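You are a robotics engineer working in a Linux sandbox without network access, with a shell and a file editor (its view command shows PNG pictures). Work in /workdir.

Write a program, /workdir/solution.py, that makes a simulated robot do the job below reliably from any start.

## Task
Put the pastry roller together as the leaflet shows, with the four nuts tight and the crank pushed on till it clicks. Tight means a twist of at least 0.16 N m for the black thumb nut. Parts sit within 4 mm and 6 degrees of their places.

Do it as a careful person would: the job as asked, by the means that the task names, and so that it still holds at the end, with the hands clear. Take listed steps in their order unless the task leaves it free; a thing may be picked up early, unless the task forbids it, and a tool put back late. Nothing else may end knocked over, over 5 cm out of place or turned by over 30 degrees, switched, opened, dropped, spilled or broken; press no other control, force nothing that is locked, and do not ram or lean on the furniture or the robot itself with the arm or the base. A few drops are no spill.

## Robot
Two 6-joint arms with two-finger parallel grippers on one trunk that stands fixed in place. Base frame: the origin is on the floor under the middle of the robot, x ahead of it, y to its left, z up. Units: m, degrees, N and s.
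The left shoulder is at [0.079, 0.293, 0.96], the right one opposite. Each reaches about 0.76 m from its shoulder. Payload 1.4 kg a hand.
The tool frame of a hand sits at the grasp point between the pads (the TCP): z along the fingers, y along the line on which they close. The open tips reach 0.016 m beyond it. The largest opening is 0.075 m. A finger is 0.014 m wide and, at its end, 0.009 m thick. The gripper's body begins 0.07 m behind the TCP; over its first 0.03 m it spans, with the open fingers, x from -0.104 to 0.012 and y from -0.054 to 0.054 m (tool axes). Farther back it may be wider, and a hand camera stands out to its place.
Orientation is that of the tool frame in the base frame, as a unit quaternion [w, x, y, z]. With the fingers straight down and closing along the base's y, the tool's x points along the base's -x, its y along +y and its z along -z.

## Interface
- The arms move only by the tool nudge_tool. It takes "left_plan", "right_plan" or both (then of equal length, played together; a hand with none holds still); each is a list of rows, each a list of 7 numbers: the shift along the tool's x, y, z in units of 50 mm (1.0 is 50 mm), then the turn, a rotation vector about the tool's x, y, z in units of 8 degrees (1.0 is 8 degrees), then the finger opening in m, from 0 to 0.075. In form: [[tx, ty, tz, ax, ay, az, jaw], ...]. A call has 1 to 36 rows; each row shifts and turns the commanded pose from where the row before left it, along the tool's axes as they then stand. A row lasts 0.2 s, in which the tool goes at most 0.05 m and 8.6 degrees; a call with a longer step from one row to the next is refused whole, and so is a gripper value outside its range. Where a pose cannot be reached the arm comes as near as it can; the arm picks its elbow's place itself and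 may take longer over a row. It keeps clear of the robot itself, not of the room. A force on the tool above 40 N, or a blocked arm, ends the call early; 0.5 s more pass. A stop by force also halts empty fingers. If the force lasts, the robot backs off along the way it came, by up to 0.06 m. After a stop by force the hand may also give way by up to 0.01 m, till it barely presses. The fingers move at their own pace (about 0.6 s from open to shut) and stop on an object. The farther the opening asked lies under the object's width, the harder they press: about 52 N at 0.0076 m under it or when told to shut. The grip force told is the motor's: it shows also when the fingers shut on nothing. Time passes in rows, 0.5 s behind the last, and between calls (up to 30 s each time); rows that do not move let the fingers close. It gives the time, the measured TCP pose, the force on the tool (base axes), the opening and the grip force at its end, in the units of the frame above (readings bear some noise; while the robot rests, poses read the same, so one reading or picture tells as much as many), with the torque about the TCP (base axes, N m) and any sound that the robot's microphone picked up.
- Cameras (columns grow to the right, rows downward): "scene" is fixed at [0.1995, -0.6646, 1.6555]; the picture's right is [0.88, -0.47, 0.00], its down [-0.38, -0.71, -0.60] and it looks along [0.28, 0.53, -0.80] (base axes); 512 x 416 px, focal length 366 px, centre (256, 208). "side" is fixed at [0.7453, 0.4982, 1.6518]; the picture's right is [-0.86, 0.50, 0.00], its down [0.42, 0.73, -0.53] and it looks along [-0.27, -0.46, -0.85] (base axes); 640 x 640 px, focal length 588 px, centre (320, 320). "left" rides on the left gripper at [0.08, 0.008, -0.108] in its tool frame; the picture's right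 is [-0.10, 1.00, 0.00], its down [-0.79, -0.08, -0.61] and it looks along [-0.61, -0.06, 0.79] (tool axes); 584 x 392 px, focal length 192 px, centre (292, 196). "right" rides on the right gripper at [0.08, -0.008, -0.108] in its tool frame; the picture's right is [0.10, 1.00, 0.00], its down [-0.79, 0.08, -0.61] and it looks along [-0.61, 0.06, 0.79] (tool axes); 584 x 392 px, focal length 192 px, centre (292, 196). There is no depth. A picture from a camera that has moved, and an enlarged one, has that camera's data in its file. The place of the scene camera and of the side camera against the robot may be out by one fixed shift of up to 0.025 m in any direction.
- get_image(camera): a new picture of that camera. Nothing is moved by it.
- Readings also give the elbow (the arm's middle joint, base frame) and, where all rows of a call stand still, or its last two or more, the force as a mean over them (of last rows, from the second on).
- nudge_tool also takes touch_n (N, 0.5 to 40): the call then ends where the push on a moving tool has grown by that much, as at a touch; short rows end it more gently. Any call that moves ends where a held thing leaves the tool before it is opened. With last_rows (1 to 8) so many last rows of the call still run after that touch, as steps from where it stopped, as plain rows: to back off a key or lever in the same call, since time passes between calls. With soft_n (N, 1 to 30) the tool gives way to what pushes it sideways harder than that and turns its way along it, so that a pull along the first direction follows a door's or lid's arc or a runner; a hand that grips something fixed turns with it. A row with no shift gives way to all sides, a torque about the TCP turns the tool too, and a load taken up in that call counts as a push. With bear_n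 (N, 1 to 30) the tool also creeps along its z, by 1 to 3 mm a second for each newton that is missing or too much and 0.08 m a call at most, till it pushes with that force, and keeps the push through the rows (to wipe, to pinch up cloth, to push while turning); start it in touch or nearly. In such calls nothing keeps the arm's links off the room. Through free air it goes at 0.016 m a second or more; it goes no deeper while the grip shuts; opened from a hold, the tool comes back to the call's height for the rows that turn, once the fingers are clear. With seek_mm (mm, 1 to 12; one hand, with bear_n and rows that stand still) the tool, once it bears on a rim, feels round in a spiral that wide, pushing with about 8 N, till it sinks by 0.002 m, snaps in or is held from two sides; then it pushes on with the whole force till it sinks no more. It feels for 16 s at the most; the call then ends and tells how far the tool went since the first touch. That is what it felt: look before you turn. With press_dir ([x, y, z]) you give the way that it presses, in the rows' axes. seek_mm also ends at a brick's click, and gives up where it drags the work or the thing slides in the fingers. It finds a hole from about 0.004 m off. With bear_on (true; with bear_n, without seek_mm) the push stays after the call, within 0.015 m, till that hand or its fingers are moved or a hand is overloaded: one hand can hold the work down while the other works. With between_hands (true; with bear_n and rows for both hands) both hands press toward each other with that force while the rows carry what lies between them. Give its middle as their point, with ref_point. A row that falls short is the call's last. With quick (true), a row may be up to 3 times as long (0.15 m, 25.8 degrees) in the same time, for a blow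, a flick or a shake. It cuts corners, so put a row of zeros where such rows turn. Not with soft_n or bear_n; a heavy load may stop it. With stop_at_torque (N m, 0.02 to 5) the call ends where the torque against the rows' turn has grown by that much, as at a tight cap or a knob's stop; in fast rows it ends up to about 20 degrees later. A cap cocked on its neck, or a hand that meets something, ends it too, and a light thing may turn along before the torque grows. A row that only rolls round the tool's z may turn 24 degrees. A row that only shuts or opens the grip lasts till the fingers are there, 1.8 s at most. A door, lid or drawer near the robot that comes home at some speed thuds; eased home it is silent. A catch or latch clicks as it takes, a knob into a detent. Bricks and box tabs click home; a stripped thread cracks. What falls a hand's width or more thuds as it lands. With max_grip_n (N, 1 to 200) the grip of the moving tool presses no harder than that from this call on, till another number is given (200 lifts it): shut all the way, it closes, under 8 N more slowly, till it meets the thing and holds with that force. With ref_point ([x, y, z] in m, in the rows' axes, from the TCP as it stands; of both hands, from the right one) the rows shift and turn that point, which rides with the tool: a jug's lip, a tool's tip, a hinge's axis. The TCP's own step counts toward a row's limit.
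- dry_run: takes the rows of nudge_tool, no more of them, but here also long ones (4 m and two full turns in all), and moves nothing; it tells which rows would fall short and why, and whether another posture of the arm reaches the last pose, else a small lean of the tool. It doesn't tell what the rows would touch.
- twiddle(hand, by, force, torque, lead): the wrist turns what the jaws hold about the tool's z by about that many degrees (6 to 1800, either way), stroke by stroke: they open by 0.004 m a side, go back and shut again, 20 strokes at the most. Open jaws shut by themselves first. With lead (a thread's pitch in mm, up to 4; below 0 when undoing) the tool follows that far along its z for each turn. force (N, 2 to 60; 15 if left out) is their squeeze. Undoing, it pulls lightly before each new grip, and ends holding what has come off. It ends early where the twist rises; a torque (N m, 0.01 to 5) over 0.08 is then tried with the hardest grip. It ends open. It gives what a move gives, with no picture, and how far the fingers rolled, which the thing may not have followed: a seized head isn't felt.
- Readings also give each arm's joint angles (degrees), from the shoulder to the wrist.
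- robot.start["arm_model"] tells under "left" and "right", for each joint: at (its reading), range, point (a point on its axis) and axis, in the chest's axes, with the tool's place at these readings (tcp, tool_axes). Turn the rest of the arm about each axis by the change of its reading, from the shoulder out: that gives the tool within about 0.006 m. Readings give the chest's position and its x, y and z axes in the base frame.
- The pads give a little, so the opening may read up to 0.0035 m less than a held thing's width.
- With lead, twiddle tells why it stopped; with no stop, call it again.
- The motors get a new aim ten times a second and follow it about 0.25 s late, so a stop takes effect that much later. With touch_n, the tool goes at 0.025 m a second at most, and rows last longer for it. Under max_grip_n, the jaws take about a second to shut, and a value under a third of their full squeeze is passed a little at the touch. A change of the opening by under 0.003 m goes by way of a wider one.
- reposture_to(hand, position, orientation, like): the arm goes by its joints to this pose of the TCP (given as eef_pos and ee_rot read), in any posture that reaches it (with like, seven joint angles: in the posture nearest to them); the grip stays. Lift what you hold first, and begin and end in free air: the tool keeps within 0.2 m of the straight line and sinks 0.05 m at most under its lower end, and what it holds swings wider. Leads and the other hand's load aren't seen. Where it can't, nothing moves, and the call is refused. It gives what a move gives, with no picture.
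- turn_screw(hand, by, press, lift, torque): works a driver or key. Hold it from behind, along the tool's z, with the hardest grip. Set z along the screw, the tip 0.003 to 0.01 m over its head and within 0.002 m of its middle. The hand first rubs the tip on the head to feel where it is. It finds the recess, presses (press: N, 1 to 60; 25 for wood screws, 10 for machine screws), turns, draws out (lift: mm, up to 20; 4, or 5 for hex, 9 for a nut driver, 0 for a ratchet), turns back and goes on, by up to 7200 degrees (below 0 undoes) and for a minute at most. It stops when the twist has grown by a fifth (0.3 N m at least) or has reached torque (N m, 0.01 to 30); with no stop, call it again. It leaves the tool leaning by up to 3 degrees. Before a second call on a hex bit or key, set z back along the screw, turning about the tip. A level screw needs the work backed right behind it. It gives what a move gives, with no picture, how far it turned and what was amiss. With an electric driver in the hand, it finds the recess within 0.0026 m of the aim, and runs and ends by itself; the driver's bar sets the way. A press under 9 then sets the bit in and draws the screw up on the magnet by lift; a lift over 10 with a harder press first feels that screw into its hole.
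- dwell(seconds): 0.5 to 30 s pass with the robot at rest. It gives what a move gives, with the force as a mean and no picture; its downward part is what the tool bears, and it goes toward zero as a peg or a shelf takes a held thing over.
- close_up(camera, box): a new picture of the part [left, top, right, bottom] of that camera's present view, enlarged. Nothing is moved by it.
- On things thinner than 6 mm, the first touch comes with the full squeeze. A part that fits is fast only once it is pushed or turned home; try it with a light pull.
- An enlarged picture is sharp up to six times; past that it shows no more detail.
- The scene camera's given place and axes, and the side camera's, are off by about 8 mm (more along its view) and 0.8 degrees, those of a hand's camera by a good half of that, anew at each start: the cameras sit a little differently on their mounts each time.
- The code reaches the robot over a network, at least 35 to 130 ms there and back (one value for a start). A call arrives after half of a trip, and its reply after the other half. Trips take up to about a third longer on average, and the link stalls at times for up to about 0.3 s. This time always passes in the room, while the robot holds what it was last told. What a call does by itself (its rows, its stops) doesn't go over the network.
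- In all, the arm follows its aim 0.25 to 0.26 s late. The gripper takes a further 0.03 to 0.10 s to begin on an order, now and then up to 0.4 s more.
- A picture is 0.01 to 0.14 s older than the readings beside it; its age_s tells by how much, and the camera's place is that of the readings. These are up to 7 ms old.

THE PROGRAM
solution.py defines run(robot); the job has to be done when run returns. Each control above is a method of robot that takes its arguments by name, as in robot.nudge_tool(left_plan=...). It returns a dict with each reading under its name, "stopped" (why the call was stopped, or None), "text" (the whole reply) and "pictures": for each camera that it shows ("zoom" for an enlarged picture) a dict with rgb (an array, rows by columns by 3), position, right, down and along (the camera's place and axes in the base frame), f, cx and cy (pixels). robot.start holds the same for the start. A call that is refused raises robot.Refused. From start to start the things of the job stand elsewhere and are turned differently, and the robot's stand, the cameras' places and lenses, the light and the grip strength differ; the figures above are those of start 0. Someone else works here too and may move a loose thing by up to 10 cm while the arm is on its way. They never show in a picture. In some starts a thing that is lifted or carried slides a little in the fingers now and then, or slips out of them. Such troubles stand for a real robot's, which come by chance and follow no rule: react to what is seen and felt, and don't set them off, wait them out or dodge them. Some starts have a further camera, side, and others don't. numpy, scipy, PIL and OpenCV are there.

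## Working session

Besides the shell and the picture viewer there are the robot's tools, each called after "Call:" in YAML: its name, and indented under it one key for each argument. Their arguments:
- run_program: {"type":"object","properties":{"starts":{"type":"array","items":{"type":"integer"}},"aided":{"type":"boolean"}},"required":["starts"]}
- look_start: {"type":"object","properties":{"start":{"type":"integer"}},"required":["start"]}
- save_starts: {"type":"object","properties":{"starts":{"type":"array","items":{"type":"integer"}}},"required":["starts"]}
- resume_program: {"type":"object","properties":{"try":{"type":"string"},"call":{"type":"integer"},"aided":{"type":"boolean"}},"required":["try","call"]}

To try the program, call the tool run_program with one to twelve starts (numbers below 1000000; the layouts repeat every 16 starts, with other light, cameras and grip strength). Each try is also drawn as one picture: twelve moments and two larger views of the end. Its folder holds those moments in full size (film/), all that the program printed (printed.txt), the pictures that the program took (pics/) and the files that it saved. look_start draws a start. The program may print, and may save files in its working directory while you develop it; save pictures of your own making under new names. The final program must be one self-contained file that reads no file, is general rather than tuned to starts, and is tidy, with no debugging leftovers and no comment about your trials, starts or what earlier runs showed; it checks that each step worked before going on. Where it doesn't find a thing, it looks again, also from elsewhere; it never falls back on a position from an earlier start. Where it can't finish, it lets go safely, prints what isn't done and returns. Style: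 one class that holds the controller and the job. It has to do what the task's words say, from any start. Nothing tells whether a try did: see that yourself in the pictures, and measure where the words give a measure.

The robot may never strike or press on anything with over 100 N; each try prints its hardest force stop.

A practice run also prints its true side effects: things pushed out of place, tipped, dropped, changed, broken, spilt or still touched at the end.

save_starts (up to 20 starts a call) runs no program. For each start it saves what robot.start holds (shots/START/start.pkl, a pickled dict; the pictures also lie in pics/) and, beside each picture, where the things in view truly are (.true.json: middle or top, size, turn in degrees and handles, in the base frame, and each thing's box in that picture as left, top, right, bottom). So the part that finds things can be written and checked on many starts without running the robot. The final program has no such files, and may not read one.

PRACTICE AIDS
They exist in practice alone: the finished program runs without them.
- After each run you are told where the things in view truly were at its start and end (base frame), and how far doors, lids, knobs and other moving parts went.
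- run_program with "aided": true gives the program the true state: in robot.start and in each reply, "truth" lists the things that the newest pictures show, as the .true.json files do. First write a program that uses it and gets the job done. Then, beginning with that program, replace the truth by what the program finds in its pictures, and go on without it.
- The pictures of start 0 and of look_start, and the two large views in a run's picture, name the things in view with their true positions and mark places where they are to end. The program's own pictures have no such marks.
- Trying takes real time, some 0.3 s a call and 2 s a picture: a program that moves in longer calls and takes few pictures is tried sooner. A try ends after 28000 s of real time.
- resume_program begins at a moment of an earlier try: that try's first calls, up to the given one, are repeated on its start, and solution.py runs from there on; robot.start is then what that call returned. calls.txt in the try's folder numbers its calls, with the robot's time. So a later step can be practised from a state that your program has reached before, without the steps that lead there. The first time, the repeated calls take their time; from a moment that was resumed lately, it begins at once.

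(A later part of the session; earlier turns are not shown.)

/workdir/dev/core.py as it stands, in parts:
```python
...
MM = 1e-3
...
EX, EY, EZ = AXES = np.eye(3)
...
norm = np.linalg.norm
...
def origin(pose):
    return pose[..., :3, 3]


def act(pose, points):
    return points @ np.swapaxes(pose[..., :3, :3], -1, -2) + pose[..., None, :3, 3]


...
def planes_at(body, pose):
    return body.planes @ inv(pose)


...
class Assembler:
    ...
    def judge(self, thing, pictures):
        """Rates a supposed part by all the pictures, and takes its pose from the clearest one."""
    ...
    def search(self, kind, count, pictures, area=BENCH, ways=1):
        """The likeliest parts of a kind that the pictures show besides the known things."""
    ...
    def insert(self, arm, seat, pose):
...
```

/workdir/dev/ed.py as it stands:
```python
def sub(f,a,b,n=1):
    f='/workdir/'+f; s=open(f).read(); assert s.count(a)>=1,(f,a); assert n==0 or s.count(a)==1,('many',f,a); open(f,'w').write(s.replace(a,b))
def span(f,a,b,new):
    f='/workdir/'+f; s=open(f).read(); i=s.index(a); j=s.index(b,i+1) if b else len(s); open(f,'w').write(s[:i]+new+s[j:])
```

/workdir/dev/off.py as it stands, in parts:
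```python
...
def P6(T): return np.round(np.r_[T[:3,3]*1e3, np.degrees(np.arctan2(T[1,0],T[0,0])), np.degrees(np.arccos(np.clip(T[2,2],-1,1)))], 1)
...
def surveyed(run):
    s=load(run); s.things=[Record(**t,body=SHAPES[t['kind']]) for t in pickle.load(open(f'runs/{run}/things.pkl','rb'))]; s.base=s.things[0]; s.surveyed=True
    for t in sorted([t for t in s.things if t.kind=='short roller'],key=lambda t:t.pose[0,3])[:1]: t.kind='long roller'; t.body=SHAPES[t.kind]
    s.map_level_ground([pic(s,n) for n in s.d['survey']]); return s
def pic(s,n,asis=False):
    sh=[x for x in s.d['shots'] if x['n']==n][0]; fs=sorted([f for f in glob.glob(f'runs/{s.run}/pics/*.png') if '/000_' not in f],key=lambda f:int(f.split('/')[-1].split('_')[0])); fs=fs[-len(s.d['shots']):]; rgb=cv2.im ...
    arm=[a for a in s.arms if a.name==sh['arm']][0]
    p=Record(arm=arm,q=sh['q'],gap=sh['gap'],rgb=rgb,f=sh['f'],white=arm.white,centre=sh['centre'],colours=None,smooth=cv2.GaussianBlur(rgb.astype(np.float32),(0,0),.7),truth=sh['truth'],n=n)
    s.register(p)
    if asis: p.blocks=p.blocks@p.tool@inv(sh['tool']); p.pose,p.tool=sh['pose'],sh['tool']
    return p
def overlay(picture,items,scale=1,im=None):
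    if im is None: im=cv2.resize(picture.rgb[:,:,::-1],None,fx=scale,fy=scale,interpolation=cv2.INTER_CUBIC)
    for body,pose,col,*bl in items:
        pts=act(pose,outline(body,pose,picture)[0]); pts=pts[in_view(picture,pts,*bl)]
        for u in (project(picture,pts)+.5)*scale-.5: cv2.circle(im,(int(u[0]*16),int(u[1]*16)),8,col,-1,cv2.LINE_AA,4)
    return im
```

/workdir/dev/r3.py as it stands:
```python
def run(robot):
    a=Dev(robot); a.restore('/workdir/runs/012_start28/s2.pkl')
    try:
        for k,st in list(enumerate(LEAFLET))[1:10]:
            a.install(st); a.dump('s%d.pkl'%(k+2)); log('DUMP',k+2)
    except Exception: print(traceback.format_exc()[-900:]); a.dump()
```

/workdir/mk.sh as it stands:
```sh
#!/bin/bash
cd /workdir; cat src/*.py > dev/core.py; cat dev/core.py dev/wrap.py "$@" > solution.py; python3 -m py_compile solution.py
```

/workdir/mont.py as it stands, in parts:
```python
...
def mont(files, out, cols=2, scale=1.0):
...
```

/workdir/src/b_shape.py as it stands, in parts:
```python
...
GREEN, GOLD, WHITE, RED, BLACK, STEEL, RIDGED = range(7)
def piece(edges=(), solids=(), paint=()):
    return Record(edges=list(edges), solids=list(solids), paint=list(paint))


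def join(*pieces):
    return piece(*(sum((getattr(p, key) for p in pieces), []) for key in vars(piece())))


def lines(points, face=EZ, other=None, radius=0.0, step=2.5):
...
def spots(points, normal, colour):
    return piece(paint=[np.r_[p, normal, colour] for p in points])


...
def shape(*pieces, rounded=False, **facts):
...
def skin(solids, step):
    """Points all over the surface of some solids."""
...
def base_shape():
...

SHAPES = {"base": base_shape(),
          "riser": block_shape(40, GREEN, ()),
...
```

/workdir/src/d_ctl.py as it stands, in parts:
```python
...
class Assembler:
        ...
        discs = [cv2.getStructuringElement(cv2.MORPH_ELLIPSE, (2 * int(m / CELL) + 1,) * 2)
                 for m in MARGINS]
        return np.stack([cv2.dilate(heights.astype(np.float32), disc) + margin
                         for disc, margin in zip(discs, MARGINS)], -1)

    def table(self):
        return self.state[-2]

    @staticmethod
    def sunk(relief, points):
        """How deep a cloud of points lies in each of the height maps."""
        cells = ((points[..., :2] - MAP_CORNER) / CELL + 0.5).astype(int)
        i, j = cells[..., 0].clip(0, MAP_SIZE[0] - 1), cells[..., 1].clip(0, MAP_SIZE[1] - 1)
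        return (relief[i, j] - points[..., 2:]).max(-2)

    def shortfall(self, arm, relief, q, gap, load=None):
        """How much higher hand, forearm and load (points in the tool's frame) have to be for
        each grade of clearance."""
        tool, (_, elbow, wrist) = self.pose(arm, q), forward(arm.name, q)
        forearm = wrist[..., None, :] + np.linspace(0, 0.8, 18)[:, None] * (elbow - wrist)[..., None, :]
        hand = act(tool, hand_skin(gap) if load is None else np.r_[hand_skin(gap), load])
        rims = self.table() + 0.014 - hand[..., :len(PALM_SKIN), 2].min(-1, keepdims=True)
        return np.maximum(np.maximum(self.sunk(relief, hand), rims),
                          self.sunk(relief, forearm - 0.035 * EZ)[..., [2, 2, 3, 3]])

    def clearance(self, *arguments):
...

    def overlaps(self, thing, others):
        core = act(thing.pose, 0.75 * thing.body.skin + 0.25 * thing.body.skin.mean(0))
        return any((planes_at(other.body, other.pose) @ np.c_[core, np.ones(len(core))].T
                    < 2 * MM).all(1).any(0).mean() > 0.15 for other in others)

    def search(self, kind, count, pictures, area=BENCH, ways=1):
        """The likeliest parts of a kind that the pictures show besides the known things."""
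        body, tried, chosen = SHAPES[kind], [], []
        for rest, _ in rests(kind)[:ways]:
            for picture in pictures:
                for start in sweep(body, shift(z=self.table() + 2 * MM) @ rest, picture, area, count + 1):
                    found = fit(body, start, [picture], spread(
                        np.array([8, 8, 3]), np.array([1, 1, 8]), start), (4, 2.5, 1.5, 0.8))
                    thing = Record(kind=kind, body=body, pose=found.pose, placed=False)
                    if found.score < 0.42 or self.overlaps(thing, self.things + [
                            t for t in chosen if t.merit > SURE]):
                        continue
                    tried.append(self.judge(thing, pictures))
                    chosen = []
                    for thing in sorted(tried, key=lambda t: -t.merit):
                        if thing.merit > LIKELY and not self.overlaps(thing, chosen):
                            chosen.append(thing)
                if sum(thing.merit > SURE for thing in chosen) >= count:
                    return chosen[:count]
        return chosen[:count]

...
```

View /workdir/start0/pics/000_scene.png

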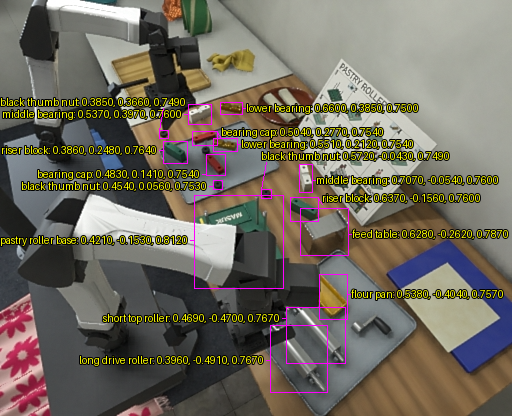

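```bash
cd /workdir && ls runs/014_start28 | head -100; ls v | head -50; cat runs/014_start28/log.txt | tail -120; cat dev/lay.py
```

```text
calls.txt
film
film.png
log.txt
o0003_sight.jpg
o0009_hand.jpg
o0014_sight.jpg
o0018_sight.jpg
o0025_hand.jpg
o0027_hand.jpg
o0029_hand.jpg
o0031_hand.jpg
o0035_sight.jpg
o0039_sight.jpg
o0045_hand.jpg
o0047_hand.jpg
o0051_hand.jpg
o0053_hand.jpg
o0057_sight.jpg
o0061_sight.jpg
o0068_hand.jpg
o0070_hand.jpg
o0074_hand.jpg
o0076_hand.jpg
o0080_sight.jpg
o0083_sight.jpg
o0090_hand.jpg
o0092_hand.jpg
o0097_hand.jpg
o0102_hand.jpg
o0104_hand.jpg
o0108_sight.jpg
o0112_sight.jpg
o0118_hand.jpg
o0120_hand.jpg
o0125_hand.jpg
o0127_hand.jpg
o0131_sight.jpg
o0136_sight.jpg
o0143_hand.jpg
o0146_hand.jpg
o0148_hand.jpg
o0150_hand.jpg
o0154_sight.jpg
o0157_sight.jpg
o0163_hand.jpg
o0165_hand.jpg
o0170_hand.jpg
o0175_hand.jpg
o0180_hand.jpg
o0185_hand.jpg
o0190_hand.jpg
o0192_hand.jpg
o0196_sight.jpg
o0200_sight.jpg
o0206_hand.jpg
o0208_hand.jpg
o0213_hand.jpg
o0218_hand.jpg
o0223_hand.jpg
o0228_hand.jpg
o0233_hand.jpg
o0235_hand.jpg
o0239_base.jpg
o0239_sight.jpg
o0242_sight.jpg
o0249_hand.jpg
o0251_hand.jpg
o0256_base.jpg
o0256_hand.jpg
o0261_base.jpg
o0261_hand.jpg
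o0263_base.jpg
o0263_hand.jpg
pics
printed.txt
s10.pkl
s3.pkl
s4.pkl
s5.pkl
s6.pkl
s7.pkl
s8.pkl
s9.pkl
solution.py
state.pkl
a.png
a10.png
a5.png
b.png
scenes0.png
scenes1.png
[104 281] base right pic 104 score 0.64 share 0.65 innov [ 1.1  0.1  0.   0.  -0.2  0.2] -> [312.36 -61.44 740.47  81.29] 
[104 281]   seen [  0.5  -1.3 -16.3  -0.3  -0.7   0.1]
[105 283] down drop -0 [-1.6 -1.1 -2.9  0.2 -0.2 -0.1] [-0.8, -0.8, -2.5]
[108 287] base right pic 108 score 0.64 share 0.71 innov [-0.3 -0.1 -0.5  0.1 -0.  -0. ] -> [312.42 -61.48 740.5   81.28] 
[108 287] sight long roller pic 108 merit 0.56 score 0.66 share 0.78 moved [ 0.3 -0.3  0.8 -0.  -1.  -0.8] 
[108 287] seated [ 0.6 -0.1  1.2 -0.1 -1.  -0.8]
[108 287] DUMP 6
[108 287] plan middle bearing left cost 1.7 skew 0 gap 42 [298.6 501.1 780.1 162.3 178.9]
[112 298] sight middle bearing pic 112 merit 0.65 score 0.65 share 1.00 moved [-1.7 -1.6  1.5 -0.4  1.  -0.7] 
[115 302]   settle 1 [-1.9 -0.1 -1.8 -0.2 -0.1  0.3] -> [ 0.7 -0.1  0.6  0.   0.1 -0.3]
[118 305] inspect middle bearing pic 118 merit 0.61 score 0.69 share 0.88 gap 21.3 moved [ 0.5  0.1 -0.3 -0.5  0.2  0.2] 
[120 311] inspect middle bearing pic 120 merit 0.57 score 0.65 share 0.89 gap 21.3 moved [ 0.5  0.3 -1.   0.5  0.3  0.3] 
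[120 311] base left pic 120 score 0.54 share 0.61 innov [-0.8  0.2  0.4 -0.  -0.  -0.3] -> [312.45 -61.83 740.24  81.2 ] 
[124 315]   settle 4 [ 2.2 -1.7 -3.4 -0.1  0.6  0.1] -> [-0.2  0.9 -1.3 -0.1 -0.1 -0.2]
[125 315] inspect middle bearing pic 125 merit 0.58 score 0.66 share 0.89 gap 21.3 moved [-0.   0.   0.1  0.1 -0.   0. ] 
[125 315] base left pic 125 score 0.53 share 0.59 innov [ 0.2  0.4 -0.7  0.1 -0.  -0.1] -> [312.45 -61.79 740.26  81.16] 
[126 317] entered [ 0.1 -0.8 -1.4  0.2 -0.1  0.1] [0.2, 0.2, -0.1]
[127 317] inspect middle bearing pic 127 merit 0.58 score 0.65 share 0.89 gap 21.3 moved [ 0.1  0.1 -0.3  0.  -0.  -0. ] 
[127 317] base left pic 127 score 0.55 share 0.54 innov [-0.7 -0.  -0.2 -0.   0.  -0.2] -> [312.49 -61.95 740.12  81.09] 
[127 317]   seen [ -0.2   0.4 -18.6  -0.1   0.2   0.1]
[128 319] down drop 0 [ 0.6 -0.7 -2.1  0.1  0.   0.2] [-0.2, 0.0, -0.1]
[131 322] base left pic 131 score 0.52 share 0.73 innov [ 0.3 -0.7 -0.4 -0.1 -0.   0.1] -> [312.56 -61.88 740.21  81.11] 
[131 322] sight middle bearing pic 131 merit 0.58 score 0.58 share 0.92 moved [ 0.3 -0.   2.6 -0.1  0.2  0. ] 
[131 322] seated [-0.   0.4  2.8 -0.   0.2 -0. ]
[131 322] DUMP 7
[131 322] plan middle bearing right cost 4.5 skew 0 gap 42 [242.9 169.  787.7 -16.  165. ]
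[136 339] sight middle bearing pic 136 merit 0.80 score 0.83 share 1.00 moved [-0.3 -1.6  2.6  0.1  0.1  0. ] 
[138 342]    NOTE right hand out of reach, approached as far as the arm can row 3 (row 3: the arm would meet the robot's body; short by 0.003 m and 0.0 degrees)
[140 344]   settle 2 [-1.5  0.3 -1.8 -0.4 -0.2  0.4] -> [-0.   1.8  1.9 -0.5  0.3 -0. ]
[143 346] inspect middle bearing pic 143 merit 0.73 score 0.83 share 0.97 gap 21.5 moved [-2.6  0.4 -0.2  1.5 -0.6 -0.6] 
[146 356] inspect middle bearing pic 146 merit 0.64 score 0.74 share 0.97 gap 21.5 moved [ 0.1 -0.   0.   0.2  0.   0.3] 
[146 356] base right pic 146 score 0.64 share 0.43 innov [-0.5 -0.5  0.4 -0.1  0.  -0.1] -> [312.54 -62.   740.24  81.08] 
[147 357]   settle 1 [-2.1  1.5 -6.7 -1.  -0.3  0.4] -> [ 0.   0.1 -0.1 -0.2  0.3  0.2]
[148 357] inspect middle bearing pic 148 merit 0.61 score 0.69 share 0.97 gap 21.5 moved [ 0.1  0.  -0.  -0.1 -0.3 -0. ] 
[148 357] base right pic 148 score 0.64 share 0.44 innov [-0.1 -0.6  0.7 -0.1 -0.  -0. ] -> [312.58 -62.08 740.28  81.07] 
[149 359] entered [ 0.5  0.3 -0.4  0.3  0.  -0.4] [0.4, -0.6, -0.3]
[150 359] inspect middle bearing pic 150 merit 0.61 score 0.70 share 0.97 gap 21.5 moved [-0.1  0.1  0.1 -0.1  0.1 -0.1] 
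[150 359] base right pic 150 score 0.64 share 0.42 innov [ 0.   1.1  0.1 -0.1  0.   0.2] -> [312.36 -61.97 740.28  81.12] 
[150 359]   seen [  0.1   0.9 -19.2  -0.2  -0.2   0.2]
[151 361] down drop -0 [ 0.5  0.4 -0.9  0.1  0.1 -0.2] [0.2, -0.4, 0.4]
[154 364] base right pic 154 score 0.61 share 0.50 innov [-0.5 -0.9  0.4 -0.1  0.1 -0. ] -> [312.43 -62.02 740.34  81.1 ] 
[154 364] sight middle bearing pic 154 merit 0.80 score 0.80 share 0.93 moved [0.5 0.6 1.4 0.1 0.  0.2] 
[154 364] seated [  -0.2    0.1    0.9    0.2   -0.1 -179.7]
[154 364] DUMP 8
[154 364] plan short roller right cost 0.4 skew 0 gap 59 [ 313.4 -342.6  778.6   90.7  180. ]
[157 371] sight short roller pic 157 merit 0.66 score 0.66 share 1.00 moved [-0.8  2.  -1.5  0.  -0.7  0.1] 
[160 374]   settle 1 [-1.7  1.   0.2  0.   0.   0.3] -> [-0.3  0.3  1.4 -0.1 -0.1  0. ]
[163 378] inspect short roller pic 163 merit 0.61 score 0.61 share 0.90 gap 38.1 moved [ 1.   0.1 -0.3 -0.  -0.5 -0.2] 
[165 386] inspect short roller pic 165 merit 0.68 score 0.70 share 0.90 gap 38.1 moved [ 0.1 -0.1 -0.  -0.   0.2 -0. ] 
[165 386] base right pic 165 score 0.60 share 0.70 innov [-0.4 -0.4  0.3 -0.1  0.1  0.2] -> [312.49 -62.06 740.35  81.16] 
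[169 390]   settle 4 [-0.5  0.  -5.5  0.3  0.2  0.1] -> [ 0.8 -0.2  0.3 -0.2  0.2 -0. ]
[170 390] inspect short roller pic 170 merit 0.67 score 0.69 share 0.90 gap 38.1 moved [ 0.  -0.  -0.1 -0.   0.   0. ] 
[170 390] base right pic 170 score 0.60 share 0.68 innov [-1.5 -1.4  0.2 -0.1  0.1 -0.1] -> [312.74 -62.29 740.47  81.13] 
[174 394]   settle 4 [-0.3  0.8  0.1 -0.2  0.2 -0.3] -> [ 1.5  0.5  0.6 -0.2  0.2  0.2]
[175 394] inspect short roller pic 175 merit 0.68 score 0.69 share 0.90 gap 38.1 moved [-0.  -0.  -0.1 -0.  -0.1  0. ] 
[175 394] base right pic 175 score 0.58 share 0.69 innov [-1.  -1.2  0.2 -0.1  0.1 -0.1] -> [312.91 -62.45 740.54  81.12] 
[179 397]   settle 4 [ 1.5  0.4  0.5 -0.2  0.2  0.2] -> [ 1.3  3.2 -0.2 -0.5  0.3  0. ]
[180 397] inspect short roller pic 180 merit 0.66 score 0.67 share 0.90 gap 38.1 moved [-0.   0.   0.2  0.  -0.1 -0. ] 
[180 397] base right pic 180 score 0.61 share 0.68 innov [-0.   0.8  0.5 -0.1  0.1  0.2] -> [312.75 -62.36 740.49  81.17] 
[184 401]   settle 4 [ 2.2  1.8  0.3 -0.5  0.2  0.2] -> [ 1.2  0.6  0.3 -0.2  0.3 -0.1]
[185 401] inspect short roller pic 185 merit 0.66 score 0.67 share 0.90 gap 38.1 moved [ 0.  -0.  -0.  -0.   0.1  0. ] 
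[185 401] base right pic 185 score 0.60 share 0.68 innov [0.1 0.3 0.7 0.  0.  0.1] -> [312.69 -62.3  740.45  81.18] 
[189 405]   settle 4 [ 1.2  1.   0.5 -0.2  0.5 -0.1] -> [ 0.2  0.5 -0.6  0.1  0.2 -0.3]
[190 405] inspect short roller pic 190 merit 0.66 score 0.68 share 0.90 gap 38.1 moved [ 0.   0.   0.  -0.   0.2 -0. ] 
[190 405] base right pic 190 score 0.58 share 0.70 innov [ 0.1  0.2  0.  -0.   0.   0.1] -> [312.66 -62.24 740.44  81.22] 
[191 407] entered [ 0.3 -0.  -2.3  0.1 -0.1 -0. ] [0.2, 0.1, -3.6]
[192 407] inspect short roller pic 192 merit 0.68 score 0.70 share 0.90 gap 38.1 moved [-0.  -0.  -0.  -0.   0.2 -0. ] 
[192 407] base right pic 192 score 0.58 share 0.71 innov [-0.7 -0.6 -0.  -0.   0.1 -0.1] -> [312.76 -62.32 740.43  81.2 ] 
[192 407]   seen [  0.3   0.6 -17.7  -0.1  -0.    0.2]
[193 409] down drop -0 [-0.2 -0.3 -0.7  0.3 -0.4 -0.1] [-0.5, 0.0, -0.8]
[196 412] base right pic 196 score 0.59 share 0.79 innov [-0.4 -0.5 -0.  -0.   0.  -0.1] -> [312.83 -62.4  740.44  81.18] 
[196 412] sight short roller pic 196 merit 0.66 score 0.67 share 0.99 moved [-0.1 -0.1  2.2 -0.  -0.3  0.1] 
[196 412] seated [ 0.3  0.4  2.2  0.  -0.3  0.1]
[196 412] DUMP 9
[196 412] plan cap left cost 4.4 skew 0 gap 42 [ 448.   395.1  764.  -178.7  178.2]
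[200 423] sight cap pic 200 merit 0.73 score 0.73 share 1.00 moved [-3.3  0.3  5.2  0.6  0.8  0.3] 
[203 427]   settle 1 [ 1.3 -0.3  0.8  0.3  0.  -0.3] -> [-0.4 -0.3 -0.2  0.1  0.2  0.4]
[206 434] inspect cap pic 206 merit 0.76 score 0.80 share 1.00 gap 24.0 moved [ 0.3 -1.   0.   0.6  0.7  0.4] 
[207 439]    NOTE heard thud
[208 439] inspect cap pic 208 merit 0.75 score 0.75 share 0.78 gap 20.9 moved [ 0.1  1.3  3.   1.  -1.2 -0.4] 
[208 439] base left pic 208 score 0.56 share 0.50 innov [-0.4  0.3  0.3 -0.1 -0.  -0.2] -> [312.78 -62.58 740.3   81.11] 
[212 444]   settle 4 [ -1.1   0.3 -13.4   1.2  -1.   -0.8] -> [ 2.   0.   1.8 -0.1  0.5 -0. ]
[213 444] inspect cap pic 213 merit 0.78 score 0.79 share 0.85 gap 20.9 moved [ 0.1  0.3 -0.4  0.3  0.4  0.1] 
[213 444] base left pic 213 score 0.54 share 0.49 innov [ 0.   1.3  0.1  0.1 -0.  -0.3] -> [312.64 -62.58 740.29  81.04] 
[217 447]   settle 4 [ 1.7  0.   1.1  0.1  0.8 -0.1] -> [-2.  -0.4 -0.3  0.1 -0.4 -0.4]
[218 447] inspect cap pic 218 merit 0.81 score 0.82 share 0.85 gap 20.9 moved [-0.2 -0.   0.5  0.4 -0.5 -0.3] 
[218 447] base left pic 218 score 0.55 share 0.48 innov [ 1.3 -1.  -0.  -0.  -0.1  0.1] -> [312.87 -62.36 740.41  81.06] 
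[222 451]   settle 4 [-0.8 -1.5  0.1  0.6 -0.8 -0.4] -> [ 0.1 -1.9 -4.3  0.1 -0.4  0. ]
[223 451] inspect cap pic 223 merit 0.80 score 0.81 share 0.85 gap 20.9 moved [-0.  -0.   0.2  0.3 -0.1  0. ] 
[223 451] base left pic 223 score 0.56 share 0.49 innov [ 0.2  1.4  0.5 -0.  -0.1 -0.2] -> [312.65 -62.35 740.35  80.99] 
[227 454]   settle 4 [-1.7 -1.2 -3.6  0.5 -0.5 -0.3] -> [ 1.  -0.1  0.3 -0.2  0.1  0.1]
[228 454] inspect cap pic 228 merit 0.77 score 0.79 share 0.85 gap 20.9 moved [ 0.2  0.2 -0.6  0.   0.6  0.3] 
[228 454] base left pic 228 score 0.55 share 0.49 innov [-0.4  0.4  0.1 -0.  -0.  -0.3] -> [312.58 -62.45 740.31  80.91] 
[232 458]   settle 4 [ 1.8  0.5 -0.7 -0.2  0.7  0.3] -> [-0.2  0.3 -1.3 -0.3 -0.4 -0.2]
[233 458] inspect cap pic 233 merit 0.76 score 0.77 share 0.85 gap 20.9 moved [ 0.  -0.  -0.  -0.1 -0.2  0. ] 
[233 458] base left pic 233 score 0.54 share 0.48 innov [ 0.7  0.6 -0.7  0.  -0.1 -0.1] -> [312.53 -62.33 740.33  80.88] 
[234 460] entered [-0.9  0.2 -1.5  0.1 -0.1  0.3] [-0.2, 0.9, -0.3]
[235 460] inspect cap pic 235 merit 0.78 score 0.79 share 0.85 gap 20.9 moved [-0.1 -0.   0.   0.   0.3  0. ] 
[235 460] base left pic 235 score 0.53 share 0.46 innov [ 0.4 -1.2 -0.5  0.   0.   0.2] -> [312.77 -62.25 740.24  80.92] 
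[235 460]   seen [  0.    0.5 -18.5   0.2  -0.   -0.5]
[236 461] down drop 18 [-1.  -0.4 -2.2 -0.  -0.2  0.5] [0.0, -0.4, -0.5]
[239 464] base left pic 239 score 0.48 share 0.55 innov [-0.1  0.6  0.3  0.   0.  -0. ] -> [312.66 -62.23 740.22  80.92] 
[239 464] sight cap pic 239 merit 0.67 score 0.67 share 1.00 moved [ 1.1  0.5 13.7  0.9  1.4  0.1] 
[239 464] seated [ 1.1 -0.1 13.4  0.8  1.4  0.1]
[239 464] DUMP 10
[239 464] plan cap left cost 8.8 skew 0 gap 42 [532.3  24.2 761.2 105.3 150.6]
[242 470] sight cap pic 242 merit 0.71 score 0.71 share 1.00 moved [-2.5 -4.8  3.9 -0.5  1.2 -0.9] 
[246 474]   settle 2 [ 1.4  0.2 -1.6  0.1  0.1 -0.1] -> [ 0.6  1.4 -0.5 -0.3  0.1  0.1]
[249 477] inspect cap pic 249 merit 0.68 score 0.82 share 0.72 gap 21.2 moved [-3.3  0.1  1.7  0.9 -1.3  1. ] 
[251 482] inspect cap pic 251 merit 0.52 score 0.72 share 0.70 gap 21.2 moved [-0.3  0.   0.1  0.2  0.3  0.2] 
[251 482] base left pic 251 score 0.57 share 0.15 innov [-1.3  0.3  0.3  0.1  0.2  0.1] -> [312.6  -62.24 740.39  80.95] 
[255 485]   settle 4 [ -3.9  -1.2 -11.2   0.4  -0.1   0.6] -> [-2.1  0.1 -0.1 -0.1 -0.5  0.2]
[256 485] inspect cap pic 256 merit 0.54 score 0.75 share 0.72 gap 21.2 moved [-0.1  0.   0.1 -0.2  0.  -0.4] 
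[256 485] base left pic 256 score 0.46 share 0.15 innov [-0.2  0.7 -0.2 -0.   0.2  0.1] -> [312.64 -62.07 740.4   80.93] 
[260 489]   settle 4 [-2.8 -0.7  0.1 -0.3 -0.3 -0.1] -> [ 0.7 -0.9  0.6 -0.  -0.1 -0.4]
[261 489] inspect cap pic 261 merit 0.54 score 0.76 share 0.72 gap 21.2 moved [ 0.1  0.  -0.2 -0.1  0.1 -0.1] 
[261 489] base left pic 261 score 0.56 share 0.15 innov [ 0.   0.1 -0.6  0.1  0.1  0. ] -> [312.64 -62.07 740.4   80.93] FAILED
[262 491] entered [-0.9  1.2  3.3 -0.4 -0.4  0.1] [-0.5, 2.5, -1.3]
[263 491] inspect cap pic 263 merit 0.57 score 0.78 share 0.73 gap 21.2 moved [ 0.2  0.1 -0.2 -0.1 -0.1  0.1] 
[263 491] base left pic 263 score 0.58 share 0.15 innov [ 1.3  1.6 -1.2  0.2 -0.1  0.1] -> [312.64 -62.07 740.4   80.93] FAILED
import json,glob,numpy as np
for s in range(16):
    th={}
    for f in glob.glob(f'shots/{s}/pics/*.true.json'):
        d=json.load(open(f))
        L=d if isinstance(d,list) else d.get('things',d)
        for t in L: th[(t['name'],tuple(np.round(t.get('centre',t.get('top')),3)))]=t
    out=[]
    for (n,c),t in sorted(th.items()):
        out.append('%s(%.0f,%.0f,%.0f|%s)'%({'pastry roller base':'BASE','black thumb nut':'n','riser block':'R','lower bearing':'L','middle bearing':'M','bearing cap':'C','long drive roller':'LR','short top roller':'SR','feed table':'FT','flour pan':'P'}.get(n,n),c[0]*1e3,c[1]*1e3,c[2]*1e3,t.get('yaw')))
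    print(s,'side' if glob.glob(f'shots/{s}/pics/*side.png') else '',' '.join(out))
```

```bash
cd /workdir && python3 dev/lay.py; cat dev/t5.py; cat dev/mks.py; cat dev/r1.py dev/r2.py
```

```text
0 side C(483,141,754|-173.0) C(504,277,754|86.0) n(385,366,749|37.0) n(454,56,753|50.0) n(572,-43,749|-73.0) FT(628,-262,787|175.0) P(538,-404,757|-81.0) LR(396,-491,767|-171.0) L(551,212,754|45.0) L(660,385,750|43.0) M(537,397,760|-85.0) M(707,-54,760|-21.0) BASE(421,-153,812|173.0) R(386,248,764|-156.0) R(637,-156,760|-153.0) SR(469,-470,767|-171.0)
1 side C(605,463,750|46.0) C(662,172,750|11.0) n(297,453,749|-90.0) n(384,433,749|-32.0) n(416,199,753|-127.0) FT(510,-242,789|-114.0) P(627,3,753|5.0) LR(325,-379,767|-177.0) L(336,349,754|121.0) L(397,78,750|-92.0) M(489,237,764|119.0) M(582,224,764|-15.0) BASE(430,-50,812|-90.0) R(450,338,764|81.0) R(472,502,760|-33.0) SR(399,-366,767|-177.0)
2 side C(561,31,750|88.0) C(611,-61,750|-157.0) n(285,41,749|14.0) n(353,184,753|-81.0) n(574,251,753|53.0) FT(596,-360,789|149.0) P(490,-355,757|-90.0) LR(336,-417,767|180.0) L(440,245,754|-90.0) L(500,191,754|117.0) M(435,44,760|-98.0) M(629,359,760|72.0) BASE(425,-124,812|-76.0) R(348,301,764|-172.0) R(450,438,760|98.0) SR(411,-408,767|180.0)
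3 side C(493,120,754|160.0) C(548,-218,750|175.0) n(266,201,753|145.0) n(488,261,753|-9.0) n(625,100,749|77.0) FT(554,-425,789|2.0) P(440,-405,757|-90.0) LR(286,-467,767|180.0) L(349,167,754|174.0) L(507,365,750|137.0) M(414,167,764|99.0) M(597,-67,760|-24.0) BASE(352,-164,812|-93.0) R(387,63,764|-94.0) R(397,264,764|96.0) SR(361,-458,767|180.0)
4 side C(522,179,754|-10.0) C(668,80,750|11.0) n(388,204,753|6.0) n(392,301,753|-128.0) n(593,393,749|-167.0) FT(606,-49,787|-77.0) P(543,-367,757|43.0) LR(336,-417,767|180.0) L(378,27,750|79.0) L(416,245,754|-94.0) M(290,424,760|-157.0) M(552,245,764|-90.0) BASE(404,-110,812|-92.0) R(440,125,764|-90.0) R(497,315,764|-85.0) SR(411,-408,767|180.0)
5 side C(430,117,754|126.0) C(526,97,754|108.0) n(285,-45,749|89.0) n(573,218,753|-129.0) n(620,333,749|-75.0) FT(582,-397,791|-87.0) P(636,-185,753|70.0) LR(346,-472,767|-177.0) L(440,195,754|-90.0) L(611,-37,750|-144.0) M(377,365,760|6.0) M(480,372,760|-72.0) BASE(438,-162,812|-91.0) R(479,245,764|-90.0) R(682,16,760|171.0) SR(421,-459,767|-177.0)
6 side C(524,124,754|177.0) C(627,6,750|13.0) n(568,289,753|9.0) n(589,184,753|68.0) n(646,172,753|150.0) FT(609,-334,791|178.0) P(634,-202,753|54.0) LR(386,-417,767|180.0) L(444,190,754|-4.0) L(451,44,750|-117.0) M(514,236,764|-98.0) M(707,125,760|3.0) BASE(439,-108,812|-86.0) R(397,407,760|-105.0) R(602,434,760|-67.0) SR(461,-408,767|180.0)
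7 side C(271,15,750|-135.0) C(516,-2,750|-72.0) n(345,417,749|177.0) n(363,20,749|154.0) n(456,253,753|69.0) FT(536,-225,787|128.0) P(390,-355,757|-90.0) LR(236,-417,767|180.0) L(315,299,754|-128.0) L(353,158,754|14.0) M(451,154,764|-151.0) M(536,344,760|174.0) BASE(333,-149,812|-83.0) R(435,37,760|-162.0) R(506,-110,760|179.0) SR(311,-408,767|180.0)
8 side C(410,271,750|81.0) C(501,121,754|31.0) n(257,61,753|-10.0) n(271,272,749|170.0) n(361,103,753|180.0) FT(491,-518,791|21.0) P(601,-323,753|96.0) LR(286,-567,767|180.0) L(390,35,754|-90.0) L(448,-115,750|-77.0) M(594,99,760|160.0) M(612,-4,760|166.0) BASE(367,-261,812|88.0) R(302,170,764|-110.0) R(357,-14,764|66.0) SR(361,-558,767|180.0)
9 side C(472,87,754|-25.0) C(554,-115,750|179.0) n(196,-198,749|-149.0) n(274,5,753|-102.0) n(461,210,753|-135.0) FT(440,-422,791|-11.0) P(544,-307,753|78.0) LR(236,-517,767|180.0) L(286,150,754|117.0) L(340,85,754|-90.0) M(229,321,760|156.0) M(362,-75,760|-137.0) BASE(363,-249,812|93.0) R(309,235,764|89.0) R(361,25,764|134.0) SR(311,-508,767|180.0)
10 side C(502,175,754|-90.0) C(576,81,750|77.0) n(237,432,749|2.0) n(296,331,753|-135.0) n(298,-48,749|-128.0) FT(582,-268,789|14.0) P(440,-305,757|-90.0) LR(286,-367,767|180.0) L(376,337,754|-104.0) L(515,225,754|68.0) M(433,83,760|-76.0) M(496,318,764|-176.0) BASE(510,-82,812|-105.0) R(267,33,760|-161.0) R(390,175,764|-90.0) SR(361,-358,767|180.0)
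11 side C(633,131,750|39.0) C(673,358,750|130.0) n(355,458,753|-8.0) n(416,479,753|109.0) n(473,504,753|125.0) FT(621,9,787|116.0) P(491,-174,757|105.0) LR(336,-217,767|180.0) L(438,424,754|-93.0) L(598,611,750|-124.0) M(552,505,764|-90.0) M(644,231,760|-64.0) BASE(419,81,812|-82.0) R(418,595,760|83.0) R(570,368,764|52.0) SR(411,-208,767|180.0)
12 side C(454,384,754|-89.0) C(541,-20,750|15.0) n(224,423,749|77.0) n(282,292,753|-168.0) n(435,337,753|-102.0) FT(508,-275,789|3.0) P(390,-305,757|-90.0) LR(236,-367,767|180.0) L(206,97,750|-121.0) L(340,235,754|-90.0) M(246,163,764|73.0) M(308,493,760|-109.0) BASE(314,-67,812|80.0) R(235,353,764|-105.0) R(341,169,764|53.0) SR(311,-358,767|180.0)
13 side C(599,-25,750|-175.0) C(610,-224,750|168.0) n(233,-142,749|-140.0) n(260,291,749|-103.0) n(351,302,749|10.0) FT(552,-400,789|28.0) P(427,-458,757|-89.0) LR(274,-524,767|-179.0) L(292,110,754|14.0) L(396,47,754|-141.0) M(492,108,764|173.0) M(502,205,764|-90.0) BASE(417,-180,812|28.0) R(391,168,764|124.0) R(564,330,760|9.0) SR(349,-513,767|-179.0)
14 side C(588,-3,750|121.0) C(601,170,750|178.0) n(307,8,749|-88.0) n(313,396,749|179.0) n(497,332,749|11.0) FT(595,-181,787|-66.0) P(494,-397,757|-125.0) LR(284,-467,767|-179.0) L(390,135,754|-90.0) L(487,242,754|80.0) M(256,341,760|-83.0) M(511,149,764|-4.0) BASE(368,-198,812|-87.0) R(287,239,764|-6.0) R(526,76,764|-95.0) SR(359,-456,767|-179.0)
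15 side C(563,44,754|2.0) C(607,-122,750|3.0) n(330,50,753|-93.0) n(335,136,753|-95.0) n(395,-73,749|-33.0) FT(547,-447,791|128.0) P(651,-242,753|-61.0) LR(343,-514,767|179.0) L(517,154,754|70.0) L(699,72,750|177.0) M(537,210,764|-90.0) M(640,222,760|-147.0) BASE(400,-237,812|175.0) R(318,300,760|167.0) R(485,24,764|110.0) SR(418,-505,767|179.0)
from off import *
ims=[]
for run in sys.argv[1:]:
    s=load(run); ps=[pic(s,n) for n in s.d['survey']]
    x,y=np.meshgrid(np.arange(.12,.78,.001),np.arange(-.8,.7,.001),indexing='ij'); P=np.stack([x,y,x*0+s.table()+.012],-1)
    best=np.full(x.shape,9.); out=np.zeros(x.shape+(3,),np.uint8)
    for p in ps:
        u=project(p,P.reshape(-1,3)).reshape(x.shape+(2,)); d=norm(P-origin(p.pose),axis=-1); ok=inside(p,u)&(d<best)
        out[ok]=sample(p.rgb,u)[ok]; best[ok]=d[ok]
    out=np.ascontiguousarray(out[:,:,::-1])
    for k in range(0,1500,100): cv2.line(out,(k,0),(k,12),(0,0,255),1)
    for k in range(80,660,100): cv2.line(out,(0,k),(12,k),(0,0,255),1)
    ims.append(out)
cv2.imwrite('v/a.png',np.vstack(ims))
from off import *
for run in sys.argv[1:]:
    s=surveyed(run); d=s.d; d.update(things=[{k:v for k,v in vars(t).items() if k!='body'} for t in s.things],surveyed=True,level=s.level,far=s.far); pickle.dump(d,open(f'runs/{run}/s1.pkl','wb'))
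    print(run,open(f'runs/{run}/calls.txt').read().split('\n')[-2])
def run(robot):
    t0=time.process_time(); a=Dev(robot)
    try:
        a.calibrate(); ps=a.survey()
        for arm in a.arms: log(arm.name, a.state[arm.slots]/ARM_ERRORS)
        a.dump(survey=[p.n for p in ps])
    except Exception: print(traceback.format_exc()[-900:]); a.dump()
    print('cpu',time.process_time()-t0)
def run(robot):
    a=Dev(robot); a.restore('/workdir/runs/009_start19/state.pkl')
    a.things=[Record(**t,body=SHAPES[t['kind']]) for t in pickle.load(open('/workdir/runs/009_start19/things.pkl','rb'))]; a.base=a.things[0]
    for t in a.things: t.farthest=act(t.pose,t.body.corners)[:,0].max()
    a.surveyed=True; arm=a.arms[1]; sets={}
    for kind in ('crank','feed table','pan','short roller'):
        t=[t for t in a.things if t.kind==kind][0]; qs=[]; sets[kind]=[]
        for k in range(4 if kind=='crank' else 3):
            c=act(t.pose,t.body.corners)
            if a.look_at(arm,c.mean(0),0.24,qs):
                qs.append(arm.q); sets[kind].append(a.photo_of(arm,c,0.01).n)
    a.dump(sets=sets); print(sets)
```

View /workdir/v/scenes0.png

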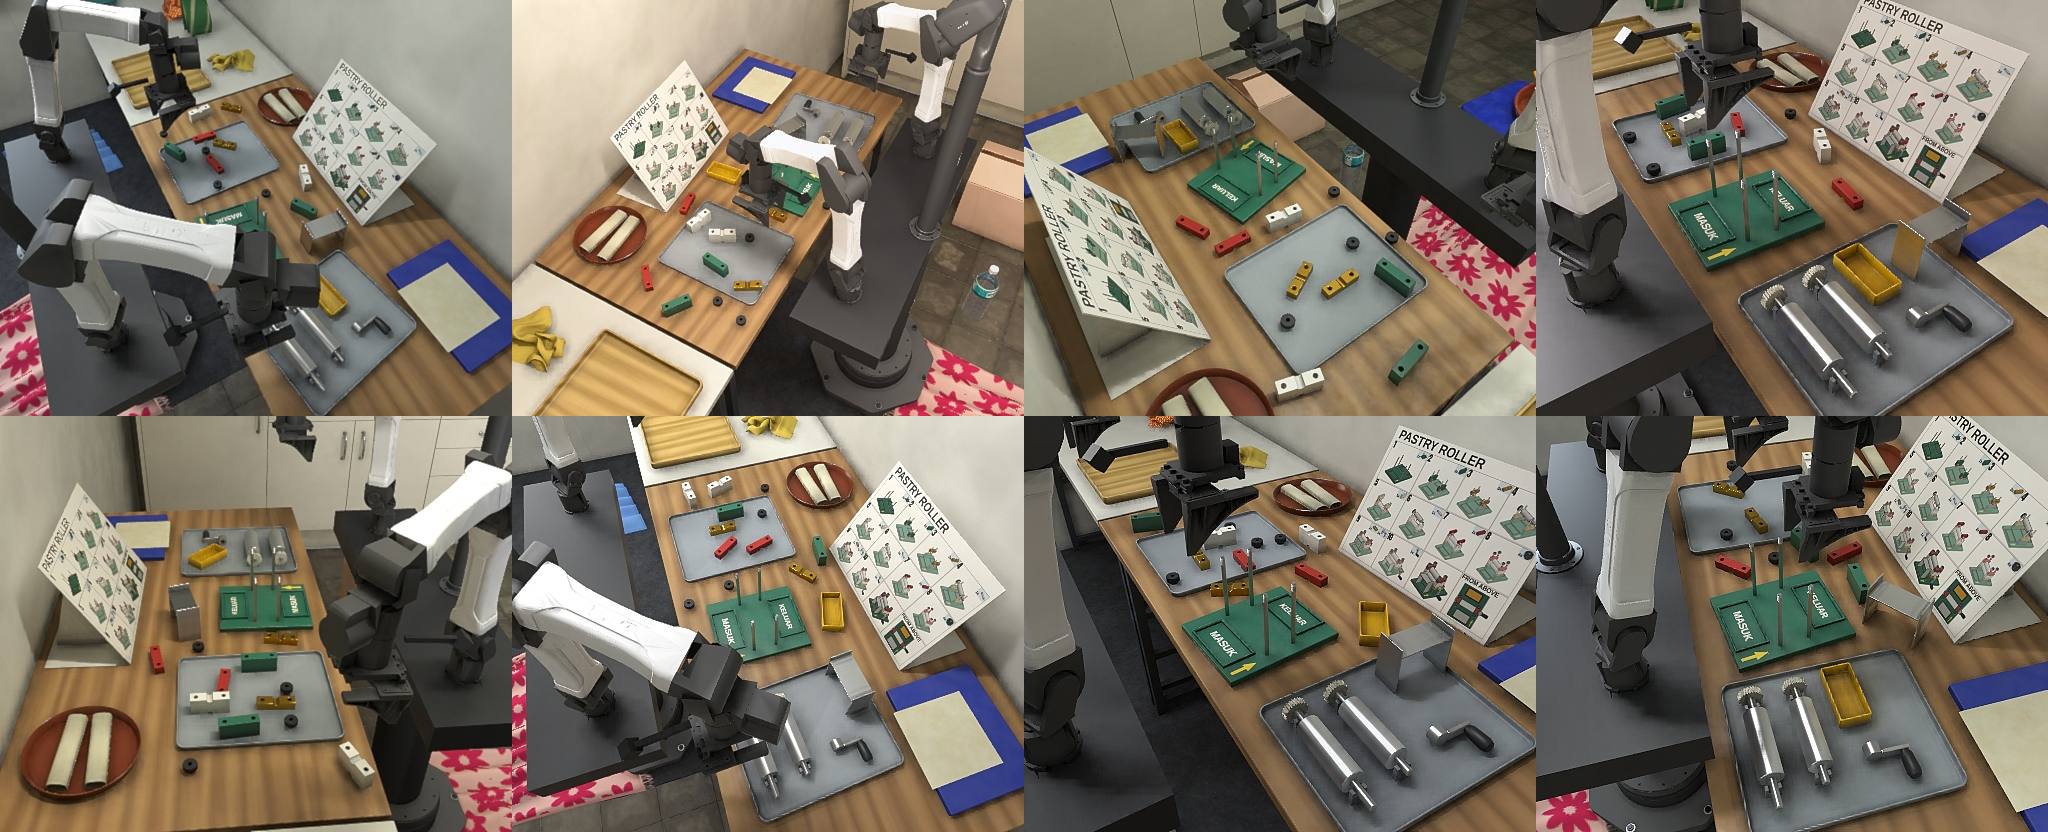

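```bash
cd /workdir && cat > /tmp/e.py <<'EOF'
import sys; sys.path.insert(0,'/workdir/dev')
from ed import *
sub('src/b_shape.py','''SHAPES = {"base": base_shape(),''','''TRAY, TRAY_FLOOR = np.array([168.5, 134.5, 13.5]), 4


def tray_shape():
    pieces = []
    for out in (EX, -EX, EY, -EY):
        along, middle = np.cross(EZ, out), out * TRAY
        ends = middle + np.outer((-1, 1), along * TRAY - 18 * along)
        pieces += [lines(ends + TRAY * EZ, EZ, out, step=8), lines(ends - 4 * out, out, -EZ, step=8),
                   lines(ends + TRAY * EZ - 3 * out, EZ, -out, step=8),
                   spots(0.8 * ends + TRAY_FLOOR * EZ, EZ, STEEL)]
        corner = [ends[1], middle + along * TRAY - 18 * out]
        for wall in (ends, corner):
            pieces.append(piece(solids=[[end * inward + TRAY * EZ * up for end in wall
                                         for inward in (1, 0.96) for up in (0, 1)]]))
    return shape(*pieces, rounded=True, anchor=(0, 0, TRAY_FLOOR, STEEL), period=180, grain=12)


SHAPES = {"base": base_shape(), "tray": tray_shape(),''')
EOF
python3 /tmp/e.py && ./mk.sh dev/r3.py && cat dev/d1.py && cat > dev/d6.py <<'EOF'
from off import *
ims=[]
for run in sys.argv[1:]:
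    s=surveyed(run); ps=[pic(s,n) for n in s.d['survey']]; t0=time.time()
    parts=s.things; s.things=[s.base]
    got=s.search('tray',2,ps); out=' '.join('%.2f %s'%(t.merit,P6(t.pose)) for t in got)+' %.0fs'%(time.time()-t0)
    s.things=parts
    for t in [t for t in s.things if 'roller' in t.kind]:
        ms=[]
        for k in ('long roller','short roller'):
            c=Record(kind=k,body=SHAPES[k],pose=t.pose,placed=False); s.things=[x for x in parts if x is not t]; ms.append(s.judge(c,ps).merit)
        out+=' | %s %.3f'%(t.kind[:4],ms[0]-ms[1])
    print(run[4:],out,flush=True)
EOF
export OMP_NUM_THREADS=1; python3 dev/d6.py 009_start{17,18,19,20,21,22} & python3 dev/d6.py 009_start{23,25,28,29,30,31}; wait
```

```text
from off import *
NAMES={'black thumb nut':'nut','riser block':'riser','lower bearing':'lower bearing','middle bearing':'middle bearing','bearing cap':'cap','long drive roller':'long roller','short top roller':'short roller','feed table':'feed table','flour pan':'pan','pastry roller base':'base'}
def truths(s):
    th={}
    for sh in s.d['shots']:
        for t in sh['truth'] or []:
            if t['name'] in NAMES: th[(t['name'],tuple(np.round(t['centre'],2)))]=t
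    out=[]
    for t in th.values():
        k=NAMES[t['name']]; c=np.array(t['centre']); yaw=t['yaw']
        if 'roller' in k: P=shift(*c)@turn(Z,yaw+90)@shift(-2.5*MM if k=='long roller' else 6.5*MM)
        else: P=shift(c[0],c[1],t['foot_top_z'][0])@turn(Z,yaw)
        out.append((k,P))
    B=[P for k,P in out if k=='base'][0]; G=s.base.pose@inv(B)
    return [(k,G@P) for k,P in out if k!='base']
REST={k:0.002 for k in KIT}; REST.update({'long roller':.027,'short roller':.027,'crank':.017})
if __name__=='__main__':
  for run in sys.argv[1:]:
    s=load(run); ps=[pic(s,n) for n in s.d['survey']]; T=truths(s); print(run)
    for kind in KIT:
        if kind=='short roller': continue
        t0=time.time(); body=SHAPES[kind]; rest=shift(z=s.table()+REST[kind]); C=[]
        for p in ps:
            for st in sweep(body,rest,p,BENCH,KIT[kind]+1):
                f=fit(body,st,[p],spread(np.array([8,8,3]),np.array([1,1,8]),st),(4,2.5,1.5,.8))
                c=colour_match(body,f.pose,p)
                d=min([norm(origin(P-f.pose)) for k,P in T if k==kind or ('roller' in k and 'roller' in kind)]+[1])
                C.append((f.score*c,f.score,c,f.share,d*1e3,p.n,P6(f.pose)))
        C.sort(key=lambda c:-c[0])
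        good=[c for c in C if c[4]<8]; bad=[c for c in C if c[4]>=8]
        print('  %-15s %.1fs'%(kind,time.time()-t0),'good',' '.join('%.2f/%.2f'%c[1:3] for c in good[:9]),'| bad',' '.join('%.2f/%.2f/%.1f(%.0f)'%c[1:5] for c in bad[:4]))
start23 0.67 [350.8 217.4 748.2  -0.4   0.9] 0.64 [364.2 217.4 745.5  -0.4   1.1] 1s | shor -0.047 | long -0.013
start25 0.63 [359.  115.8 741.9   0.    1.4] 0.61 [359.3 115.8 741.7  -0.    0.9] 2s | long -0.003 | shor -0.043
start17 0.58 [465.2 265.9 732.   -0.4   0.4] 0.41 [ 498.3 -370.2  732.     3.     0.8] 8s | long -0.061 | shor -0.052
start28 0.66 [351.2 273.2 735.6   1.1   1.4] 0.66 [ 351.1  273.2  736.2 -178.9    1.5] 2s | shor -0.050 | long -0.013
start18 0.58 [454.9 217.  742.1  -0.    0.7] 0.57 [455.1 216.9 742.1  -0.    0.6] 4s | shor -0.054 | long -0.018
start19 0.64 [395.4 162.3 739.6  -4.3   0.9] 0.64 [395.4 162.3 740.2  -4.3   1.1] 3s | shor -0.063 | long -0.001
start29 0.69 [ 395.2 -525.5  739.     1.2    0.4] 0.43 [ 360.5 -525.1  739.    -0.     0.4] 11s | long -0.025 | shor -0.060
start20 0.64 [466.5 206.4 736.7  -0.7   0.5] 0.54 [ 506.9 -422.8  738.9   -0.5    1.8] 10s | long -0.051 | shor -0.044
start30 0.54 [ 395.1 -474.9  741.5    0.6    0.2] 0.53 [402.9 159.  744.3   0.    1.4] 10s | long -0.024 | shor -0.054
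start21 0.74 [449.4 173.  741.5   0.3   0.7] 0.60 [ 462.6 -463.4  740.3    3.6    2.9] 9s | shor -0.057 | long -0.021
start31 0.53 [ 459.7 -518.2  739.4   -1.     0.8] 0.53 [402.3 123.5 742.8   0.1   1.2] 12s | long -0.029 | shor -0.047
start22 0.75 [502.8 216.7 735.1  -0.3   2.1] 0.71 [500.8 216.9 734.9  -0.2   1.7] 6s | long -0.010 | shor -0.042
```

```bash
cd /workdir && cat > /tmp/e.py <<'EOF'
import sys; sys.path.insert(0,'/workdir/dev')
from ed import *
span('src/d_ctl.py','    def overlaps(self','    def search(self','''    @staticmethod
    def overlaps(thing, others):
        body = thing.body
        core = act(thing.pose, 0.75 * body.skin + 0.25 * body.skin.mean(0))
        width = np.ptp(body.corners, axis=0)[:2].min()
        return any(norm(origin(other.pose - thing.pose)) < 0.8 * width if other.kind == thing.kind else
                   (planes_at(other.body, other.pose) @ np.c_[core, np.ones(len(core))].T
                    < 2 * MM).all(1).any(0).mean() > 0.15 for other in others)

''')
EOF
python3 /tmp/e.py && ./mk.sh dev/r3.py && cat > dev/d6.py <<'EOF'
from off import *
ims=[]
for run in sys.argv[1:]:
    s=surveyed(run); ps=[pic(s,n) for n in s.d['survey']]; t0=time.time()
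    parts=s.things; s.things=[s.base]
    got=s.search('tray',2,ps); print(run,' '.join('%.2f %s'%(t.merit,P6(t.pose)) for t in got)+' %.0fs'%(time.time()-t0))
    for k in (7,8,9): ims.append(overlay(ps[k],[(t.body,t.pose,(255,0,255)) for t in got]))
mont(ims,'v/a.png',3,1)
EOF
python3 dev/d6.py 009_start{17,20,31}
```

```text
009_start17 0.58 [465.2 265.9 732.   -0.4   0.4] 0.41 [ 498.3 -370.2  732.     3.     0.8] 7s
009_start20 0.64 [466.5 206.4 736.7  -0.7   0.5] 0.54 [ 506.9 -422.8  738.9   -0.5    1.8] 7s
009_start31 0.53 [ 459.7 -518.2  739.4   -1.     0.8] 0.53 [402.3 123.5 742.8   0.1   1.2] 5s
```

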